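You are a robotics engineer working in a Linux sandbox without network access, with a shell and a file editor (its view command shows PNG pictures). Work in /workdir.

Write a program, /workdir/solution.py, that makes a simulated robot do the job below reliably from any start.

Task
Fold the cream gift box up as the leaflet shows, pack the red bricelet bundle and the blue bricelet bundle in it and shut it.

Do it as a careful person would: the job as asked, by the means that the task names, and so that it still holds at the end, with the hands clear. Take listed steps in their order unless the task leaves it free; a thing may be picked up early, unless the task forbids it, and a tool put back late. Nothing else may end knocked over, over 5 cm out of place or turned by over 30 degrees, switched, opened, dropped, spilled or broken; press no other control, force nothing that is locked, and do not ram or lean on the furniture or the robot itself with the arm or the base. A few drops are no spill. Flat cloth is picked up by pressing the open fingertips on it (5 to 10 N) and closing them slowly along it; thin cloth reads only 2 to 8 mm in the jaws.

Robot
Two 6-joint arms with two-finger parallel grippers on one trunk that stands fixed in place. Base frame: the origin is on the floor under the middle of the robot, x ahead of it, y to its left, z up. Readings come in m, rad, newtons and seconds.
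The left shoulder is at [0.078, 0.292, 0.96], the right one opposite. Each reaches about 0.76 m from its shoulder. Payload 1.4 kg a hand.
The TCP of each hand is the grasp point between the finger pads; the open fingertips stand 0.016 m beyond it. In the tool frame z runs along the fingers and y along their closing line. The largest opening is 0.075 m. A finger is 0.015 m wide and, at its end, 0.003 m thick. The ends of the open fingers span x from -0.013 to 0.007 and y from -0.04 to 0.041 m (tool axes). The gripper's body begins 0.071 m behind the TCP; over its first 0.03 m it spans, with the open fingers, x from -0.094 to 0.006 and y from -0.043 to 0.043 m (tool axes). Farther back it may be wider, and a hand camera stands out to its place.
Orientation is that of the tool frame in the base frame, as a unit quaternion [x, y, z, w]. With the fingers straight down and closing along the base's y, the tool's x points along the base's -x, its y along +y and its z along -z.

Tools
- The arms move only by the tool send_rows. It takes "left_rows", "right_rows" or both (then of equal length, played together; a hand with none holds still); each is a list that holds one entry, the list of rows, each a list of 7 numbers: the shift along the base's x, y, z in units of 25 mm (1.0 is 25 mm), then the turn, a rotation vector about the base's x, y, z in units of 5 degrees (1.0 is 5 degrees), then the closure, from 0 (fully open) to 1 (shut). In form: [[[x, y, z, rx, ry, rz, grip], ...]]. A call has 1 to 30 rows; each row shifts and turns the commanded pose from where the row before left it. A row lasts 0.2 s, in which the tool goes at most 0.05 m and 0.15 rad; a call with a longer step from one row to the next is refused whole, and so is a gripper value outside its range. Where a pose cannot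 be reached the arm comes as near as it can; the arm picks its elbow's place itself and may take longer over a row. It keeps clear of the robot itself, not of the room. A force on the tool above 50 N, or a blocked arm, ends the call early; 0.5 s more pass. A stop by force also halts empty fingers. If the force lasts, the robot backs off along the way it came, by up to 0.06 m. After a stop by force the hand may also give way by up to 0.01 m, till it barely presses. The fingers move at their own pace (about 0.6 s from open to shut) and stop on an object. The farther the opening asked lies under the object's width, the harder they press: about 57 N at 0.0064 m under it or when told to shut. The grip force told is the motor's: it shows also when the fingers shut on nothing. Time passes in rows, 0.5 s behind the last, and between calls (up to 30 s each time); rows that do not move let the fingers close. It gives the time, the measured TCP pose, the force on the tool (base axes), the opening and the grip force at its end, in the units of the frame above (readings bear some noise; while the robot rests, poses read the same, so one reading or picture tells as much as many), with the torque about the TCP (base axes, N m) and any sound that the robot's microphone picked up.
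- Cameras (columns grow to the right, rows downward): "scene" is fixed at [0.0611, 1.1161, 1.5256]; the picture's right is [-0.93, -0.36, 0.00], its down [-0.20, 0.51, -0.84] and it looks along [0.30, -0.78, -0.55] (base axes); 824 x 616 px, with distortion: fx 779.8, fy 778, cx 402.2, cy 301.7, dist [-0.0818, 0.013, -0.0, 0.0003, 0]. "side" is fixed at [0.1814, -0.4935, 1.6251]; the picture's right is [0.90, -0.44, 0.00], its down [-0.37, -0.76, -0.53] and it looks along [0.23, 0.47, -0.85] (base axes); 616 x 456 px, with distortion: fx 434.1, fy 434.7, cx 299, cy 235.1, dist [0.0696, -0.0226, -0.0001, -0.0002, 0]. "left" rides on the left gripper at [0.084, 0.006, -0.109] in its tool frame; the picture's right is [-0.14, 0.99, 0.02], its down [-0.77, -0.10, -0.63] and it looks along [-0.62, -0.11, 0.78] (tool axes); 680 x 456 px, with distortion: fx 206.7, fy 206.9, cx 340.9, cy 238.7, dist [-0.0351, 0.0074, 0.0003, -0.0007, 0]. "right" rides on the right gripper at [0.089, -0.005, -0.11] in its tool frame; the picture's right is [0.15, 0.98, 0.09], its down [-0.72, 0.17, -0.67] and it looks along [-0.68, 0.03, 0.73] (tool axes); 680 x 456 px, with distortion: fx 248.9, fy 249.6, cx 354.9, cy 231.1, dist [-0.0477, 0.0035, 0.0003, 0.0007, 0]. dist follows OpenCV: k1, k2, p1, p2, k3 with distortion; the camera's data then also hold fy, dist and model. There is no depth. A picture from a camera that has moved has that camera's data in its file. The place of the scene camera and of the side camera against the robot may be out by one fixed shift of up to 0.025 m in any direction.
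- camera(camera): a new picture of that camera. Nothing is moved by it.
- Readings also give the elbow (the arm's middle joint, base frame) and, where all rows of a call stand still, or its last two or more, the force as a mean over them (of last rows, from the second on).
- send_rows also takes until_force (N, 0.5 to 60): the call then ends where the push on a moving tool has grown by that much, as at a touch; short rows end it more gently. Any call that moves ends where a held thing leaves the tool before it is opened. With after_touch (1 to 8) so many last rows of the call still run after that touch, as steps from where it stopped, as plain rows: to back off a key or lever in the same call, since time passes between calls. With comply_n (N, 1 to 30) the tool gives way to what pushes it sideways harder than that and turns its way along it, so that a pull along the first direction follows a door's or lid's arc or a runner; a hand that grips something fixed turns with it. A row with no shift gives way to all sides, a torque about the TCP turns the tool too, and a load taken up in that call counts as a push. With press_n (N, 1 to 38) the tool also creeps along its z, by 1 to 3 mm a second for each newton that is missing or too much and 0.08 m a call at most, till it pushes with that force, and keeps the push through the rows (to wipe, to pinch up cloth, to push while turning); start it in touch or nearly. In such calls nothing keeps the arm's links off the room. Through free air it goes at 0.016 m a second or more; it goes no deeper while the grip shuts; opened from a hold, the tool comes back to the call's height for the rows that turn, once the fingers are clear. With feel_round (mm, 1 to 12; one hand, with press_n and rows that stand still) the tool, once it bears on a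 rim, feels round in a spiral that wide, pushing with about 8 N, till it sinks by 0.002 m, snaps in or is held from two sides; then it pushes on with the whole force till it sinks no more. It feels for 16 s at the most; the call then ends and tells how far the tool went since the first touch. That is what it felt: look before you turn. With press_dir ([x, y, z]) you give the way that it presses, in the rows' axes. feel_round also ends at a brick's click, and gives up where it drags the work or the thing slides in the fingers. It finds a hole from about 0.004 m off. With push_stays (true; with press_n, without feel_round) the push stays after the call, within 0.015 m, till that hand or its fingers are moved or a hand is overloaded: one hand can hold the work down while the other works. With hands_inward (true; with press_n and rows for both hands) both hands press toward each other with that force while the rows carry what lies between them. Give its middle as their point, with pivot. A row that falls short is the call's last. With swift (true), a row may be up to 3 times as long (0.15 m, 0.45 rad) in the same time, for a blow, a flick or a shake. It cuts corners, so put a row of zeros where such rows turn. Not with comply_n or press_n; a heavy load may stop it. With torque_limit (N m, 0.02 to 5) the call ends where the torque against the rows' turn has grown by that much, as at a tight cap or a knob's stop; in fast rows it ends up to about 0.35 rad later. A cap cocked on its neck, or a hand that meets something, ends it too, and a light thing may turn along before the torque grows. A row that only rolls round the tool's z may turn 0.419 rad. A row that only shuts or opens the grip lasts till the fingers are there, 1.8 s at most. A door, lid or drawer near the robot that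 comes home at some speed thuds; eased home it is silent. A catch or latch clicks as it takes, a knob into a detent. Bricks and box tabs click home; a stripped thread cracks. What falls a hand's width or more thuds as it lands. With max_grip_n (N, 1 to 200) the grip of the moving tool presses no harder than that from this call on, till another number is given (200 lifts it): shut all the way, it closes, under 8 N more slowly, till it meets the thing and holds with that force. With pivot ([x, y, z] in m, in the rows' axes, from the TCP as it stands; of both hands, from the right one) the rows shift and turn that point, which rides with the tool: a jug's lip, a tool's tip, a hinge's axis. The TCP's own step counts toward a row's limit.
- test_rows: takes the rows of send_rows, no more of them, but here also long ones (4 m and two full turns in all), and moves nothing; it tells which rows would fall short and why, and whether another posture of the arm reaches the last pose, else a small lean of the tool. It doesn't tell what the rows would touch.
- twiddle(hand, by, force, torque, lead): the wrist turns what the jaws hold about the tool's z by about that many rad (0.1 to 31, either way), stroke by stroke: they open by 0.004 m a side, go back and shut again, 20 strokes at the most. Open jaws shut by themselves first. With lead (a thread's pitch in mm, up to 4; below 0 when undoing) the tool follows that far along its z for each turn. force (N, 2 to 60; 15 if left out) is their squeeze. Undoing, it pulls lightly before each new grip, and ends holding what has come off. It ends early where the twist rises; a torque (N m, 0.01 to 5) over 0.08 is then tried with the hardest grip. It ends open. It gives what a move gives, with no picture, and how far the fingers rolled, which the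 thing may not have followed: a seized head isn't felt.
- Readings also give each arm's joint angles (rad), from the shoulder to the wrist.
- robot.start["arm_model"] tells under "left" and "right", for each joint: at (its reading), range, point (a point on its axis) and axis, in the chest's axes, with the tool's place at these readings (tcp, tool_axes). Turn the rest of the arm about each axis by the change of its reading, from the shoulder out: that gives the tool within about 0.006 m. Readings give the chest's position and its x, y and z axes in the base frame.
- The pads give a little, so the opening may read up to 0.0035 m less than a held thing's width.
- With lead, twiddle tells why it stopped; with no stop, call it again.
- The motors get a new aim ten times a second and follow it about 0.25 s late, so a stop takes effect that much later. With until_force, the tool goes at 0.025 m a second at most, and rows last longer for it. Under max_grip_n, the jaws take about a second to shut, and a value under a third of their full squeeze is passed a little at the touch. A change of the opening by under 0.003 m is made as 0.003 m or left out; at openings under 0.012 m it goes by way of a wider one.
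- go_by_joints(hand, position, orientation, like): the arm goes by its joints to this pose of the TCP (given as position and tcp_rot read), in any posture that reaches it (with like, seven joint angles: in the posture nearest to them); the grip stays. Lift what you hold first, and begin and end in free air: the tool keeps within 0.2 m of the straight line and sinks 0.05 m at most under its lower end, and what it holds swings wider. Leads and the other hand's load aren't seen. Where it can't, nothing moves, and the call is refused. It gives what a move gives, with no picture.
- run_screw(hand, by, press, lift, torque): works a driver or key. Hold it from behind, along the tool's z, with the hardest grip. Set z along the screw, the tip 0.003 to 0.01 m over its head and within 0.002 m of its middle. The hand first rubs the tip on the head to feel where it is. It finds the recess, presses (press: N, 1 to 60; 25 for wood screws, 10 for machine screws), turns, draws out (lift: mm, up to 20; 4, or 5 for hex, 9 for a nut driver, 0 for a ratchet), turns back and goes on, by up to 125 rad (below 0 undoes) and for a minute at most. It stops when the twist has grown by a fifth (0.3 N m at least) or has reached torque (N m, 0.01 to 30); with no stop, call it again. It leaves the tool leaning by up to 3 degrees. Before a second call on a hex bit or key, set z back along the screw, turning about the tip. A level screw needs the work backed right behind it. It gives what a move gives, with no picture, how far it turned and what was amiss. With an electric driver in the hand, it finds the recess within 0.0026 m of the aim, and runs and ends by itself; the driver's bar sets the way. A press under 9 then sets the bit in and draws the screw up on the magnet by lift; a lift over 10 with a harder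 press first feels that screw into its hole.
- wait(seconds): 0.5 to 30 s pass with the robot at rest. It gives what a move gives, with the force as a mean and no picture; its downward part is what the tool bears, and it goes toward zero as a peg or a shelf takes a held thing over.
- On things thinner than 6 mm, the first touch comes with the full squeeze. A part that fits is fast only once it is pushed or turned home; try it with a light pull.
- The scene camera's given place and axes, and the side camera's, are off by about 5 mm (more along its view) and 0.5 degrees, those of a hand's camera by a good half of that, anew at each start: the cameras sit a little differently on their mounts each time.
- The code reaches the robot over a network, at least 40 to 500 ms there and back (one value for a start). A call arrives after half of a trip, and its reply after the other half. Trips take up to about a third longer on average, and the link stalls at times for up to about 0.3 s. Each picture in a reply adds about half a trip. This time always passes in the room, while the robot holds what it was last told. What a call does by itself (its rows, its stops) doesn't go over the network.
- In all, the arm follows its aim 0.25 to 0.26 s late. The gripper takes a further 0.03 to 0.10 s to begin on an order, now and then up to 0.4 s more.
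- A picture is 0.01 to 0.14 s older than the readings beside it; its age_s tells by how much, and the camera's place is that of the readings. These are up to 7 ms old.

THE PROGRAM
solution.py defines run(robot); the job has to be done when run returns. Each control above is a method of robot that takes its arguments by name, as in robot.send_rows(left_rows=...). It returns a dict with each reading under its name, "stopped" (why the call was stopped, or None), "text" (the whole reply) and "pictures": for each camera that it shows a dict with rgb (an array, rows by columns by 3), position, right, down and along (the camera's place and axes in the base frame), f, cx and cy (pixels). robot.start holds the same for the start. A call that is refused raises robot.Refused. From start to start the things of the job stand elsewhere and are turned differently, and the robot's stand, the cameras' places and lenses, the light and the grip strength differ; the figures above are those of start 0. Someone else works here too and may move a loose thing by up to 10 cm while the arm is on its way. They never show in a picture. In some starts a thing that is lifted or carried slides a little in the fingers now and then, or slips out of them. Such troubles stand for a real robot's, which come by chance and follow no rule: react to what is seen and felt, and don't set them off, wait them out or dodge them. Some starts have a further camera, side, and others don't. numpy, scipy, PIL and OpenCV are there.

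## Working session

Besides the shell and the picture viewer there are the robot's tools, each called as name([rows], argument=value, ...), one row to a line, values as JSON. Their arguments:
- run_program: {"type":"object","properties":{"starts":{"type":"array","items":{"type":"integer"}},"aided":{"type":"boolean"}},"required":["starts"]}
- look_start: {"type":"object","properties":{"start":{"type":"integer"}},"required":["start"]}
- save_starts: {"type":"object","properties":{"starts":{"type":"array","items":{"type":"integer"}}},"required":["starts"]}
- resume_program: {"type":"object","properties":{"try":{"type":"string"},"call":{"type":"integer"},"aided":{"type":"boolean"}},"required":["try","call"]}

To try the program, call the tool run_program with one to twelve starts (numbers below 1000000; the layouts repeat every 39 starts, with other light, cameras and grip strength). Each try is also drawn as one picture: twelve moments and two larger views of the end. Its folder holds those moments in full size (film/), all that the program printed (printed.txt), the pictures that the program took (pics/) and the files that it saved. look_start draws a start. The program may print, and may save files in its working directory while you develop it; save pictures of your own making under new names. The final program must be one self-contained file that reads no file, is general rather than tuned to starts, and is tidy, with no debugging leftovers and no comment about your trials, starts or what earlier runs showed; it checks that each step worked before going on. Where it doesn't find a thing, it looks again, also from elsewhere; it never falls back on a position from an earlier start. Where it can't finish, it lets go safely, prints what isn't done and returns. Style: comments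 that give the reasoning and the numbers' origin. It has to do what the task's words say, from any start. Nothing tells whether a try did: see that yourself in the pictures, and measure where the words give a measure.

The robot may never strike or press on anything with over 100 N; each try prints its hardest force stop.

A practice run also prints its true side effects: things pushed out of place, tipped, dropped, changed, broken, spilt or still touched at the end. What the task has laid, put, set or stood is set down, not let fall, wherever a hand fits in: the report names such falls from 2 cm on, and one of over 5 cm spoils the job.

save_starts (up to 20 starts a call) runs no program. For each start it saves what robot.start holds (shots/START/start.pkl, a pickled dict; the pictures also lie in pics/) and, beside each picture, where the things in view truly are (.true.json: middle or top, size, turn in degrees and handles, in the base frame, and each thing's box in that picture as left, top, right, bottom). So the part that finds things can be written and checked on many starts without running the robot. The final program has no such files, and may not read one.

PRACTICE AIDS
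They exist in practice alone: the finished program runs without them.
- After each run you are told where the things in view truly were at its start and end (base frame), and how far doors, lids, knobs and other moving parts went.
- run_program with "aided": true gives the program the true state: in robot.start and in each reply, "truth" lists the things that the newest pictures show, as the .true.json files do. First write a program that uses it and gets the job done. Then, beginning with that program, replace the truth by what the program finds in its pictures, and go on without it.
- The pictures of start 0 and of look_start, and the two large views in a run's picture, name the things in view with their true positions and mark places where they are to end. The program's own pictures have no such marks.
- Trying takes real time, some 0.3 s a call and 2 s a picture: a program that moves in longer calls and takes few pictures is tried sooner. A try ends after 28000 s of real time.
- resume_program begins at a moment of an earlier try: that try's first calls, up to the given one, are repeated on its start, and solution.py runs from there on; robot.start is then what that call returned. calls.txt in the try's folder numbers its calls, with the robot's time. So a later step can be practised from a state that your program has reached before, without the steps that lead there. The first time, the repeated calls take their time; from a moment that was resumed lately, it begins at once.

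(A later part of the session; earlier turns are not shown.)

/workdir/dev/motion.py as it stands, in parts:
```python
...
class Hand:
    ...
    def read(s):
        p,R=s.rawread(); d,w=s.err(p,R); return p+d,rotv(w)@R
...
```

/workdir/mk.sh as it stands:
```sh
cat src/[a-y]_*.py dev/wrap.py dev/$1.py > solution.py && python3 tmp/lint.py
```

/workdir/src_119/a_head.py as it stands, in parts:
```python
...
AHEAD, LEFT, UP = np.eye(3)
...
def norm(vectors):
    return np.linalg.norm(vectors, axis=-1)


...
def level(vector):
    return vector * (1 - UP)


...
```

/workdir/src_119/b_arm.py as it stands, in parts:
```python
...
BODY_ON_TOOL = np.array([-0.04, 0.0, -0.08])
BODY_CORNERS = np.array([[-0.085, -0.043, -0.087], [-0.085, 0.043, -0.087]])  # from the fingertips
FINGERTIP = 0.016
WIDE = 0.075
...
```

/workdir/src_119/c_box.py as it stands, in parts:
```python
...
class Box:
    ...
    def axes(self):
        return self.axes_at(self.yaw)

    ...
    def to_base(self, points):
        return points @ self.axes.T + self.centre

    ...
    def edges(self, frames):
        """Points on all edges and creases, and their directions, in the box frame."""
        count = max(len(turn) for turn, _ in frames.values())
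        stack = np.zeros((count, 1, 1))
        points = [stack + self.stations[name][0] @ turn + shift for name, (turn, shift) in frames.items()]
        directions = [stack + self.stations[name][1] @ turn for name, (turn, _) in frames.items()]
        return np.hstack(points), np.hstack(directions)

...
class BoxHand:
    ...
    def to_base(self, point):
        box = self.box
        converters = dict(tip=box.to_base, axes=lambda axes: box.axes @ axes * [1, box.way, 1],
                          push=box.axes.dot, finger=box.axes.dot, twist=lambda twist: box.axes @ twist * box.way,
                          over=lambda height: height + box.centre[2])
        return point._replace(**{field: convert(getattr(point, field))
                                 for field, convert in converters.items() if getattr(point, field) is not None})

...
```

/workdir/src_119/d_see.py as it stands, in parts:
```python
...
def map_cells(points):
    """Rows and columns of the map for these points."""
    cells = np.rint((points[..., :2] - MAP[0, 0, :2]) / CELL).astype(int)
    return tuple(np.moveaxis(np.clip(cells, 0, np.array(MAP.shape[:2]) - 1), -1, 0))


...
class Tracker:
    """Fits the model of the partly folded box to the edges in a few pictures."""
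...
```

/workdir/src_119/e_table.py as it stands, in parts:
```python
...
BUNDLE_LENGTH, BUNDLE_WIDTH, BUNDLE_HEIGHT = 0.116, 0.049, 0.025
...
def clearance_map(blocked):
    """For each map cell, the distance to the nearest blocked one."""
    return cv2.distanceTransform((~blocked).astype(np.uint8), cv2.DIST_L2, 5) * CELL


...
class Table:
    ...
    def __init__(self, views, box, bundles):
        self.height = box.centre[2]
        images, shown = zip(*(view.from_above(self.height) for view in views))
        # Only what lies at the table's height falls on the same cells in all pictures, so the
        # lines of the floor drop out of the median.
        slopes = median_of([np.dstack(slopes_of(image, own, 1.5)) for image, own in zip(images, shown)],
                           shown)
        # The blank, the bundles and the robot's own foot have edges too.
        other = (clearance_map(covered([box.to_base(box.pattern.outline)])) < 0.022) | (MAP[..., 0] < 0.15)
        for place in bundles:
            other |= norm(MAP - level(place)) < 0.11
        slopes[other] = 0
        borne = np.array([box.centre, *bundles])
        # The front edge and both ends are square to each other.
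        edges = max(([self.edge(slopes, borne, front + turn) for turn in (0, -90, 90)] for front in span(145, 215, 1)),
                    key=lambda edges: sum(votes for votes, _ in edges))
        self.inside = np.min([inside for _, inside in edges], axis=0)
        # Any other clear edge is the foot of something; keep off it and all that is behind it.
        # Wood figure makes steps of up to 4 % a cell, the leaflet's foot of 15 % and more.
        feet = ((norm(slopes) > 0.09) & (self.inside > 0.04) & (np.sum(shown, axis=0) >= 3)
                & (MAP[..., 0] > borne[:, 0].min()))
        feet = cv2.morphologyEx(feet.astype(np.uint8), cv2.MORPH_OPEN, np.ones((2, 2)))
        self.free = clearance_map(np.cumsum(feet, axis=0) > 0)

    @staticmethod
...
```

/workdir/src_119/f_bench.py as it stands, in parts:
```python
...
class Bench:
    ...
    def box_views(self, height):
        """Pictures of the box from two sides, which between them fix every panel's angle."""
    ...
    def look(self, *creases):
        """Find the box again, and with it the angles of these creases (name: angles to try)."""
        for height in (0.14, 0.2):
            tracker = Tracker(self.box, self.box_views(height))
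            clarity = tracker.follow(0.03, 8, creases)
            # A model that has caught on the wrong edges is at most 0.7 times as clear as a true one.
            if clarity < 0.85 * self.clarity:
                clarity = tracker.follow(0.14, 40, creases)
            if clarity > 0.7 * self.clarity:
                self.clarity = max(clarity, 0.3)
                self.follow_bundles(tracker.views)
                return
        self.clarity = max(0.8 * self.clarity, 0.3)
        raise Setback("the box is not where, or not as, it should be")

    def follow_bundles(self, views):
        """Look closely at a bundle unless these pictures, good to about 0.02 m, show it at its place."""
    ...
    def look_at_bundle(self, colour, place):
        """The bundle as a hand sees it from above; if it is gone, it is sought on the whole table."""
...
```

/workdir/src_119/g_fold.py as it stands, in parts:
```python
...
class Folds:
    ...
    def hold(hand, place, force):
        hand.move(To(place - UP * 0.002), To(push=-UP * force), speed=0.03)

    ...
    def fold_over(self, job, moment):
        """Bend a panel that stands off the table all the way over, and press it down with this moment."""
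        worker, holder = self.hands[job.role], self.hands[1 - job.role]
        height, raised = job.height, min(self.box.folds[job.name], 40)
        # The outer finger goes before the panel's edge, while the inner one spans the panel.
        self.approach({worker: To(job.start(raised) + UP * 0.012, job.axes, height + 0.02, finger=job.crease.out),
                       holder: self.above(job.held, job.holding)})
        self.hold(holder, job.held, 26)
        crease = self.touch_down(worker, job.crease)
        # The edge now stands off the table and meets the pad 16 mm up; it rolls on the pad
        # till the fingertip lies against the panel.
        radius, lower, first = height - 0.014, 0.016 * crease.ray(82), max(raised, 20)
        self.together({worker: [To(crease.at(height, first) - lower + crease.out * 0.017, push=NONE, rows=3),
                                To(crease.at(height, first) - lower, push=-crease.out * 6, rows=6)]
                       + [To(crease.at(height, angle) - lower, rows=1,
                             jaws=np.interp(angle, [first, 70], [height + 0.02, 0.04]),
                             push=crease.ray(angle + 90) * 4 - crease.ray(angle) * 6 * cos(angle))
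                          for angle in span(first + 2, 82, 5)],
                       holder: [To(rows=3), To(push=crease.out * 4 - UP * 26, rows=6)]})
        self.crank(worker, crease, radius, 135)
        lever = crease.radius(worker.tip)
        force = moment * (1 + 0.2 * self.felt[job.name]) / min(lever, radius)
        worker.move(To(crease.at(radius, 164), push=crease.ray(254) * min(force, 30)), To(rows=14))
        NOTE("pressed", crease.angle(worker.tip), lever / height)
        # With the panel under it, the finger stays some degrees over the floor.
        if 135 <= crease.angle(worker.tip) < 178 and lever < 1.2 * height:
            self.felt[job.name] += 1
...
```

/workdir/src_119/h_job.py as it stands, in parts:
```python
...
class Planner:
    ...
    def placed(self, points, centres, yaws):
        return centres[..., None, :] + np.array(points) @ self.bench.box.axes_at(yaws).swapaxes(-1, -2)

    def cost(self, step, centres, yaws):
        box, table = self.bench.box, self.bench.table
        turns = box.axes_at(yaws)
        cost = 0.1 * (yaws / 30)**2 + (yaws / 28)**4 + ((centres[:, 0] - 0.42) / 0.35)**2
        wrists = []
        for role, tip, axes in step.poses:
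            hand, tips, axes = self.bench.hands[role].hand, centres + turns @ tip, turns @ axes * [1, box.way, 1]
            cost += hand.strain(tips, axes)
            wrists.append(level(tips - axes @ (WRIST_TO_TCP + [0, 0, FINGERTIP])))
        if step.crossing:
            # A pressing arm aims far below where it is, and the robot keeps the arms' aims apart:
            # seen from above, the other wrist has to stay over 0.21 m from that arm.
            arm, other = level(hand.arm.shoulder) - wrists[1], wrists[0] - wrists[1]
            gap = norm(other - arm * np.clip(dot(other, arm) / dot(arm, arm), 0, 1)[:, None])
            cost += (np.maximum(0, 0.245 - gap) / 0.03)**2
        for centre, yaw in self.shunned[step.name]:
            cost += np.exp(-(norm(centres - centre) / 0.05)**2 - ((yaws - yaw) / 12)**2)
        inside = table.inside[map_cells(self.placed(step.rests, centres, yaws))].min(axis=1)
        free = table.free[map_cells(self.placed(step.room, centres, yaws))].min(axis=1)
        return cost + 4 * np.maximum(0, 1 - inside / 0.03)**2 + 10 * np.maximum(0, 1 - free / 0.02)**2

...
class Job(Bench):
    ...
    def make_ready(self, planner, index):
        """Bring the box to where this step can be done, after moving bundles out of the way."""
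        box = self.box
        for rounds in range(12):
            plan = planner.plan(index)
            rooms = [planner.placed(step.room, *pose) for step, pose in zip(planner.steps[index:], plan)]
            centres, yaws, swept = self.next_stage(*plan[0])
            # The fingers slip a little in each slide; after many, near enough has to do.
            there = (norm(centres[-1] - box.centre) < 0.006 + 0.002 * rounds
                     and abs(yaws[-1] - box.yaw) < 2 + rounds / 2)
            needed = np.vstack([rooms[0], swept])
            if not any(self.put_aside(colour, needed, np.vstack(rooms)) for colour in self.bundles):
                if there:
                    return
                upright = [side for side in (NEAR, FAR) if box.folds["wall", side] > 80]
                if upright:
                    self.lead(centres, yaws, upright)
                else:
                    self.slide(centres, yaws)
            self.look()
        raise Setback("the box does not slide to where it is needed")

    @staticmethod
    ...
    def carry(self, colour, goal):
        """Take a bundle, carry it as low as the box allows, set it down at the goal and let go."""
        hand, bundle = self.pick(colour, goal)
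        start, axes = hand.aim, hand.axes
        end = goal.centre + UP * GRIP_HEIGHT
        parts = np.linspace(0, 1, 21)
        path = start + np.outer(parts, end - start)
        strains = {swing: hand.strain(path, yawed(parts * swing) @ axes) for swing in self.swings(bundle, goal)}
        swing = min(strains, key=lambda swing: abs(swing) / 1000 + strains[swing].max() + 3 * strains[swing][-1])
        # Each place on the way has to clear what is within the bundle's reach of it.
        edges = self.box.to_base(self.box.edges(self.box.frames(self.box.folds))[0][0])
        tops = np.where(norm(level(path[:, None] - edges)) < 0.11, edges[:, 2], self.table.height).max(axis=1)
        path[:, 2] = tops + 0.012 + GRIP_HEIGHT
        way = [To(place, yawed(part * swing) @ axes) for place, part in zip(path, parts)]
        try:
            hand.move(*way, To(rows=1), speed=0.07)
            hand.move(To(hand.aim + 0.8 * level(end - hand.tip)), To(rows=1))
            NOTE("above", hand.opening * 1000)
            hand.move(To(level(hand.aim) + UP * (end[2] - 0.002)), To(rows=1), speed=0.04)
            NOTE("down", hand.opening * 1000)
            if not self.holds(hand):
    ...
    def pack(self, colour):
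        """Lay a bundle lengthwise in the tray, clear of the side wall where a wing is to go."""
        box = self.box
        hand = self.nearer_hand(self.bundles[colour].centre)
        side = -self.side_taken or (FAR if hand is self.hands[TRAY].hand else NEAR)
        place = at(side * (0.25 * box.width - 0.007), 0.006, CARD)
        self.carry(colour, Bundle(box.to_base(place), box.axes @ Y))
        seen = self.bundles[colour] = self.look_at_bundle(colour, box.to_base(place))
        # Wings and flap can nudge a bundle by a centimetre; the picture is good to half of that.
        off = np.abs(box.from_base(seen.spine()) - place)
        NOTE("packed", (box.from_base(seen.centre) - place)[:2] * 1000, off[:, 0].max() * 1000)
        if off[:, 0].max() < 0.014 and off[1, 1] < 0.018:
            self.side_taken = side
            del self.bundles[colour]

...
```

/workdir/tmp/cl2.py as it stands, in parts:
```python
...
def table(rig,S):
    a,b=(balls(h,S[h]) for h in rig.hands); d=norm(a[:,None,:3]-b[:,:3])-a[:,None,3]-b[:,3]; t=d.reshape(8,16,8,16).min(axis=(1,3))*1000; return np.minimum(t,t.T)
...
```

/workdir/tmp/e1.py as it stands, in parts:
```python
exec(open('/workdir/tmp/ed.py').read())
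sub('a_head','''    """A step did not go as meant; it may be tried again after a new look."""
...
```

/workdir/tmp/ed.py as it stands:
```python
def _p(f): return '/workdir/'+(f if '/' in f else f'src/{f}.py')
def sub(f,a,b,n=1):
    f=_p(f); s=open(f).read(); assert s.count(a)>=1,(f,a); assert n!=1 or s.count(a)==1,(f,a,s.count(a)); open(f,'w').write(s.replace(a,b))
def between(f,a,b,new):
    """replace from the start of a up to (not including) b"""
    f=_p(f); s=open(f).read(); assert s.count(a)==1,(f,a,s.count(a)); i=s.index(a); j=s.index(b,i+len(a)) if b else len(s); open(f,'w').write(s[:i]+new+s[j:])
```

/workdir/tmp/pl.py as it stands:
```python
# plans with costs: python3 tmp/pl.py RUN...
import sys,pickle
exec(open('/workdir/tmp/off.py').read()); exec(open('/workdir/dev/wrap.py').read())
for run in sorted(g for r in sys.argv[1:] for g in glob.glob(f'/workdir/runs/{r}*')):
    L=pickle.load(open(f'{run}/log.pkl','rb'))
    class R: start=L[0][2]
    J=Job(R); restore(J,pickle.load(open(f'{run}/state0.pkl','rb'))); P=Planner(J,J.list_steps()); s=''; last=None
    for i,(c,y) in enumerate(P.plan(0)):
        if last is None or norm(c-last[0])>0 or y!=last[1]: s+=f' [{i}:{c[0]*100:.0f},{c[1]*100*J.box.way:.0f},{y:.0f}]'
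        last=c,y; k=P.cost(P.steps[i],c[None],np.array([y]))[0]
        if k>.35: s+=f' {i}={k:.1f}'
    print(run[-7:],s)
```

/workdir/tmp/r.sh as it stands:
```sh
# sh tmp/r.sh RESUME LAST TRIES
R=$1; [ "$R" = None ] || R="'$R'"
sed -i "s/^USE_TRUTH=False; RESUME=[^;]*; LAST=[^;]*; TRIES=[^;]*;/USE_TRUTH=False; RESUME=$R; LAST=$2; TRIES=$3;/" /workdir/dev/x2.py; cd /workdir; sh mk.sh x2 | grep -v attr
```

```bash
cd /workdir && cat > tmp/e2.py <<'E'
exec(open('/workdir/tmp/ed.py').read())
sub('b_arm','''BODY_CORNERS = np.array([[-0.085, -0.043, -0.087], [-0.085, 0.043, -0.087]])  # from the fingertips
''','''# The corners of the gripper's body and of the wrist, from the fingertips.
HAND_CORNERS = np.array(list(product([-0.085], [-0.043, 0.043], [-0.087, -0.2])))
''')
sub('h_job','BODY_CORNERS','HAND_CORNERS',0)
sub('h_job','''        wrists = []
''','''        wrists, room = [], [self.placed(step.room, centres, yaws)]
''')
sub('h_job','''[0, 0, FINGERTIP])))
''','''[0, 0, FINGERTIP])))
            # The leaflet leans back by over a quarter of its height: a hand may overhang its foot so far.
            corners = tips[:, None] + HAND_CORNERS @ axes.swapaxes(1, 2)
            room.append(corners - AHEAD * (corners[..., 2:] - table.height) / 4)
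''')
sub('h_job','''table.free[map_cells(self.placed(step.room, centres, yaws))]''','''table.free[map_cells(np.hstack(room))]''')
sub('e_table','''        self.free = clearance_map(np.cumsum(feet, axis=0) > 0)
''','''        # A foot that shows only in patches is joined up across gaps of up to 0.1 m.
        behind = cv2.morphologyEx(np.maximum.accumulate(feet), cv2.MORPH_CLOSE, np.ones((1, 25)))
        self.free = clearance_map(behind > 0)
''')
sub('h_job','''        # Each place on the way has to clear what is within the bundle's reach of it.
''','''        # Each place on the way has to clear what is within the bundle's reach of it, even if the
        # bundle slides down in the fingers by most of its height.
''')
sub('h_job','''        tops = np.where(norm(level(path[:, None] - edges)) < 0.11, edges[:, 2], self.table.height).max(axis=1)
''','''        near = norm(level(path[:, None] - edges)) < 0.11
        tops = np.where(near, edges[:, 2] + 0.7 * BUNDLE_HEIGHT, self.table.height).max(axis=1)
''')
sub('g_fold','self.hold(holder, job.held, 26)','self.hold(holder, job.held, 24)')
sub('g_fold','crease.out * 4 - UP * 26','crease.out * 4 - UP * 24')
E
python3 tmp/e2.py; sh tmp/r.sh None 99 6; python3 tmp/pl.py 119 112_start3 109_start35 109_start2 ; ls runs/*/state0.pkl | sed -E 's/.*start([0-9]+).*/\1/' | sort -n | uniq | tr '\n' ' '
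```

```text
start22  [0:39,-10,15] [1:42,10,5] [2:37,0,-10] [4:42,-32,0] [8:42,-10,-10] [12:43,-18,5] [14:40,0,0]
start23  [0:42,-8,10] [2:38,4,-5] [3:40,-22,0] [8:46,-6,-5] [12:43,-18,5] [14:41,0,0]
start35  [0:42,-14,10] [2:36,2,-5] [4:42,-14,5] [11:36,14,-15] 11=2.0 [12:40,-4,5] [13:42,-28,0] [14:38,-2,5] 14=0.4
start32  [0:42,-8,10] [2:39,4,-5] [3:41,-24,0] [8:45,-10,-5] [12:43,-20,5] [14:40,0,0]
start37  [0:44,-8,10] [2:38,4,-5] [3:39,-24,0] [8:46,-6,-5] [12:42,-24,5] [13:42,-30,-5] [14:42,0,5]
start38  [0:40,-10,15] [1:42,-16,15] [2:36,6,-5] [3:39,-16,5] [11:38,-32,-20] 11=0.4 [12:39,-4,5] [13:42,-30,0] [14:42,-30,15] [15:40,0,5]
start14  [0:45,-8,10] [2:38,4,-5] [3:39,-22,0] [8:46,-10,-5] [12:43,-18,5] [14:41,0,5]
start18  [0:40,-14,15] [1:42,0,0] [2:38,4,-5] [3:40,-24,0] [8:43,-10,-10] [12:42,-20,5] [14:40,0,0]
start22  [0:39,-10,15] [1:41,12,10] [2:37,0,-10] [4:42,-32,0] [8:42,-10,-10] [12:43,-18,5] [14:40,0,0]
start32  [0:42,-8,10] [2:39,4,-5] [3:41,-24,0] [8:45,-10,-5] [12:43,-20,5] [14:40,0,0]
start40  [0:44,-8,10] [2:37,4,-5] [3:39,-26,-5] [8:47,-10,-5] [12:44,-18,5] [14:41,0,5]
start41  [0:42,-8,10] [2:37,-2,-10] [4:41,-16,5] [11:42,-28,-15] [12:43,-20,10] 13=0.4 [14:40,-2,5]
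start44  [0:43,-8,10] [2:33,4,0] [3:39,-18,0] [11:44,-24,-10] [12:39,-30,5] [13:42,-26,0] [14:37,-6,0]
start45  [0:42,-6,-10] [2:37,4,5] [3:39,-26,5] [8:45,-6,5] [12:43,-18,-5] [14:40,-2,0]
0 1 2 3 4 5 6 7 8 9 11 12 13 14 15 16 18 19 20 21 22 23 24 25 26 27 28 29 30 31 32 34 35 36 37 38 40 41 44 45 
```

```bash
cd /workdir && cat > tmp/e3.py <<'E'
exec(open('/workdir/tmp/ed.py').read())
sub('h_job','''        seen = self.bundles[colour] = self.look_at_bundle(colour, box.to_base(place))
''','''        self.look()
        seen = self.bundles[colour] = self.look_at_bundle(colour, self.bundles[colour].centre)
''')
sub('f_bench','''        for height in (0.14, 0.2):
            tracker = Tracker(self.box, self.box_views(height))
''','''        box = self.box
        centre, yaw, folds = box.centre, box.yaw, dict(box.folds)
        for height in (0.14, 0.2):
            tracker = Tracker(box, self.box_views(height))
''')
sub('f_bench','''                self.follow_bundles(tracker.views)
                return
''','''                self.follow_bundles(tracker.views)
                return
            box.centre, box.yaw, box.folds = centre, yaw, dict(folds)
''')
E
python3 tmp/e3.py; sh tmp/r.sh None 99 6; sed -n 1,120p src/c_box.py; sh tmp/s.sh 119_start2 119_start4 | cut -c1-900
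```

```text
# --------------------------------------------------------------------------------------
# The box
# --------------------------------------------------------------------------------------

NEAR, FAR = -1, 1
SIDES = {NEAR: "near", FAR: "far"}
CARD = 0.003    # thickness of the card
RIM = 0.0068    # the strip between the front wall and the inner wall


class Panel(NamedTuple):
    parent: object
    hinge: np.ndarray      # a point on its crease, in the flat blank
    out: np.ndarray        # from the crease into the panel
    corners: np.ndarray


class Pattern:
    """The die cut of the blank for a width, depth and height.

    Box frame: the origin is under the middle of the floor, y points to the lid, x along the
    front wall. The allowances, in mm, are read off rectified pictures of the flat blank.
    """

    def __init__(self, width, depth, height):
        self.size = np.array([width, depth, height])
        w, d, h = self.size * [500, 500, 1000]
        ear = d - 3.2
        front_ear, back_ear = -ear - 0.72 * w, ear + h + 6
        rim, inner = -d - h, -d - h - RIM * 1000
        end = inner - h + 2
        lid, flap, wing = d + h, 3 * d + h - 10, w - 4.4
        wing_edge = wing + h - 8.5
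        wall_cut = [(w + h, -ear), (w + h, ear)]
        front_ear_cut = [(w + 4, front_ear), (w + h - 13, front_ear),
                         (w + h - 2, front_ear + 20), (w + h - 2, -ear)]
        back_ear_cut = [(w + h - 2, ear), (w + h - 2, back_ear - 20),
                        (w + h - 13, back_ear), (w + 4, back_ear)]
        inner_cut = [(w - 4.5, end), (w - 2, inner)]
        wing_cut = [(wing, lid), ((wing + wing_edge) / 2, lid + 17), (wing_edge, lid + h),
                    (wing_edge, flap - 21), (wing, flap - 7)]
        flap_cut = [(wing - 3, flap), (wing - 16, flap + h - 9)]
        tab_cut = [(0.34 * w, end), (0.35 * w, end - 3), (0.75 * w, end - 3), (0.76 * w, end)]

        def metres(points):
            return np.c_[np.array(points) / 1000, np.full(len(points), CARD / 2)]

        def whole(half):
            return metres(half + [(-x, y) for x, y in half[::-1]])

        def across(parent, y, half):
            return Panel(parent, metres([(0, y)])[0], LEFT * np.sign(y), whole(half))

        self.outline = whole(tab_cut + inner_cut + [(w - 2, rim), (w + 4, rim)] + front_ear_cut
                             + wall_cut + back_ear_cut + wing_cut + [(wing, flap)] + flap_cut)
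        self.panels = {
            "floor": Panel(None, NONE, LEFT, whole([(w, -d), (w, d)])),
            "front": across("floor", -d, [(w - 2, rim), (w - 2, -d)]),
            "rim": across("front", rim, [(w - 2, inner), (w - 2, rim)]),
            "inner": across("rim", inner, inner_cut),
            "back": across("floor", d, [(w - 2, d), (w - 2, lid)]),
            "lid": across("back", lid, [(wing, lid), (wing, flap)]),
            "flap": across("lid", flap, flap_cut)}
        for side in (NEAR, FAR):
            flip = np.array([side, 1, 1])
            for name, parent, hinge, out, corners in (
                    ("wall", "floor", (w, 0), AHEAD, [(w, -ear)] + wall_cut + [(w, ear)]),
                    ("front ear", ("wall", side), (w, -ear), -LEFT, [(w + 4, -ear)] + front_ear_cut),
                    ("back ear", ("wall", side), (w, ear), LEFT, back_ear_cut + [(w + 4, ear)]),
                    ("wing", "lid", (wing, lid), AHEAD, wing_cut)):
                self.panels[name, side] = Panel(
                    parent, metres([hinge])[0] * flip, out * flip, (metres(corners) * flip)[::side])


def edge_stations(corners, step=0.006):
    """Weights that give evenly spread points on a polygon's longer sides, and their directions."""
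    points, directions = [], []
    ends = np.eye(len(corners))
    for first, second in zip(ends, np.roll(ends, -1, axis=0)):
        length = norm((second - first) @ corners)
        count = int(length / step) - 1
        for part in np.arange(1, count + 1) / (count + 1) if count > 0 else ():
            points.append(first + (second - first) * part)
            directions.append((second - first) / length)
    return np.array(points), np.array(directions)


class Box:
    """Where the box lies, and how far each crease is folded.

    The blank is symmetric, so x may always point away from the robot: with the lid to the
    robot's right (`way` is -1) the box frame is the mirror image of the one with it to the left.
    """

    def __init__(self, pattern, centre, yaw):
        self.pattern, self.centre = pattern, centre
        self.width, self.depth, self.height = pattern.size
        self.way = 1 if cos(yaw) > 0 else -1
        self.yaw = wrapped(yaw, 180)
        self.folds = dict.fromkeys(pattern.panels, 0.0)
        self.stations = {name: [weights @ panel.corners for weights in edge_stations(panel.corners, 0.008)]
                         for name, panel in pattern.panels.items()}

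    def axes_at(self, yaw):
        return yawed(yaw) * [1, self.way, 1]

    @property
    def axes(self):
        return self.axes_at(self.yaw)

    @property
    def lid_angle(self):
        """0 while the lid lies open on the table, 180 when it is shut."""
        return self.folds["back"] + self.folds["lid"]

    def to_base(self, points):
        return points @ self.axes.T + self.centre

    def from_base(self, points):
        return (points - self.centre) @ self.axes
119_start22 159,184,50 160,186 0,1,-1 2,3,-1 [0] grip48.6 . . s1 nW48 [1] . . nW92 [2] . s0 fW44 nW92 [3] . fW96/93 nW86 [4] . [5] . [6] . [7] . [8] . front50 rim48 [9] slip14 click slip22 [10] flap16 [11] . flap10 nG34 fG0 [12] . flap16 nG36 fG40 [13] d0,5,0 flap14 nG106 fG36 [14] . flap18 nG98 fG94 [15] flap50 nG104 fG92 [16] . grip48.6 packed-4,0 . [17] grip48.6 packed2,-3 . [18] back90 lid94 flap60 !!>> ALL DONE 
119_start40 172,174,49 172,174 4,-1,-2 3,-1,-1 [0] grip48.4 . . . . s0 nW50 [1] . nW96 [2] . s0 fW48 nW94 [3] . fW92/94 nW90 [4] . [5] . [6] . [7] . [8] . front48 rim54 [9] slip14 click slip22 [10] flap16 [11] flap16 nG38 fG2 [12] . flap14 nG38 fG40 [13] flap16 nG104/99 fG38 [14] . flap18 nG102 fG98/100 [15] flap64/55 nG102 fG98 d-1,-5,-1 [16] grip48.8 packed2,1 . [17] grip48.4 packed-2,-1 . [18] back90 lid93 flap90 !!>> ALL DONE 
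119_start41 175,175,46 174,175 0,2,-1 -2,-2,-1 [0] grip48.8 . . . s0 nW48 [1] nW94 [2] . s0 fW46 nW94 [3] . fW94/93 nW94 [4] . [5] . [6] . [7] . [8] front50/50 rim51/47 [9] fixresume slip14 click slip22 [10] flap20/14 [11] . flap10 nG32 fG14 [12] . flap16 nG34 fG38 [13] flap20 nG102 fG36 [14] . flap20 nG100 fG102 [15] flap54 nG98 fG102 [16] grip48.5 packed-3,3 . [17] grip48.5 packed-3,-2 . [18] back90 lid94 flap90 !!>> ALL DONE 
119_start44 168,170,54 168,170 4,-1,-1 0,-1,-1 [0] grip48.2 . . s0 nW48 [1] . nW94 [2] . s0 fW46 nW92 [3] . fW94/93 nW90 [4] . [5] . [6] . [7] . [8] front48/49 rim54/51 [9] slip14 click slip22 [10] flap12/13 [11] . flap14 nG38 fG6 [12] . !!the jaws closed to 0.0 mm flap14 nG36 fG6 !!the jaws closed to 0.0 mm flap12 nG34 fG2 !!the jaws closed to 0.0 mm flap12 nG34 fG2 !!the jaws closed to 0.0 mm flap12 nG34 fG2 !!the jaws closed to 0.0 mm flap12 nG34 fG2 flap14 nG40 fG36 [13] flap12 nG102/100 fG38 [14] . flap12 nG100 fG98 [15] flap60 nG100 fG100 [16] . grip48.2 packed-1,1 . [17] grip48.6 packed-3,-1 . [18] back90 lid92 flap90 !!>> ALL DONE 
119_start45 160,178,49 162,179 3,1,0 -1,-3,-1 [0] grip48.6 . . s1 nW50 [1] nW96 [2] . s0 fW48 nW96 [3] grip48.6 . . fW94 nW92 [4] . [5] . [6] . [7] . [8] . front48 rim51 [9] slip14 slip22 click slip28 [10] flap18 [11] flap14 nG40 fG6 [12] . flap12 nG40 fG38 [13] flap14 nG98 fG38 [14] . flap16 nG96 fG100 [15] flap52 nG96 fG102 [16] grip49.4 packed-3,-1 . [17] grip48.6 packed-2,-2 . [18] back90 lid94 flap90 !!>> ALL DONE 
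```

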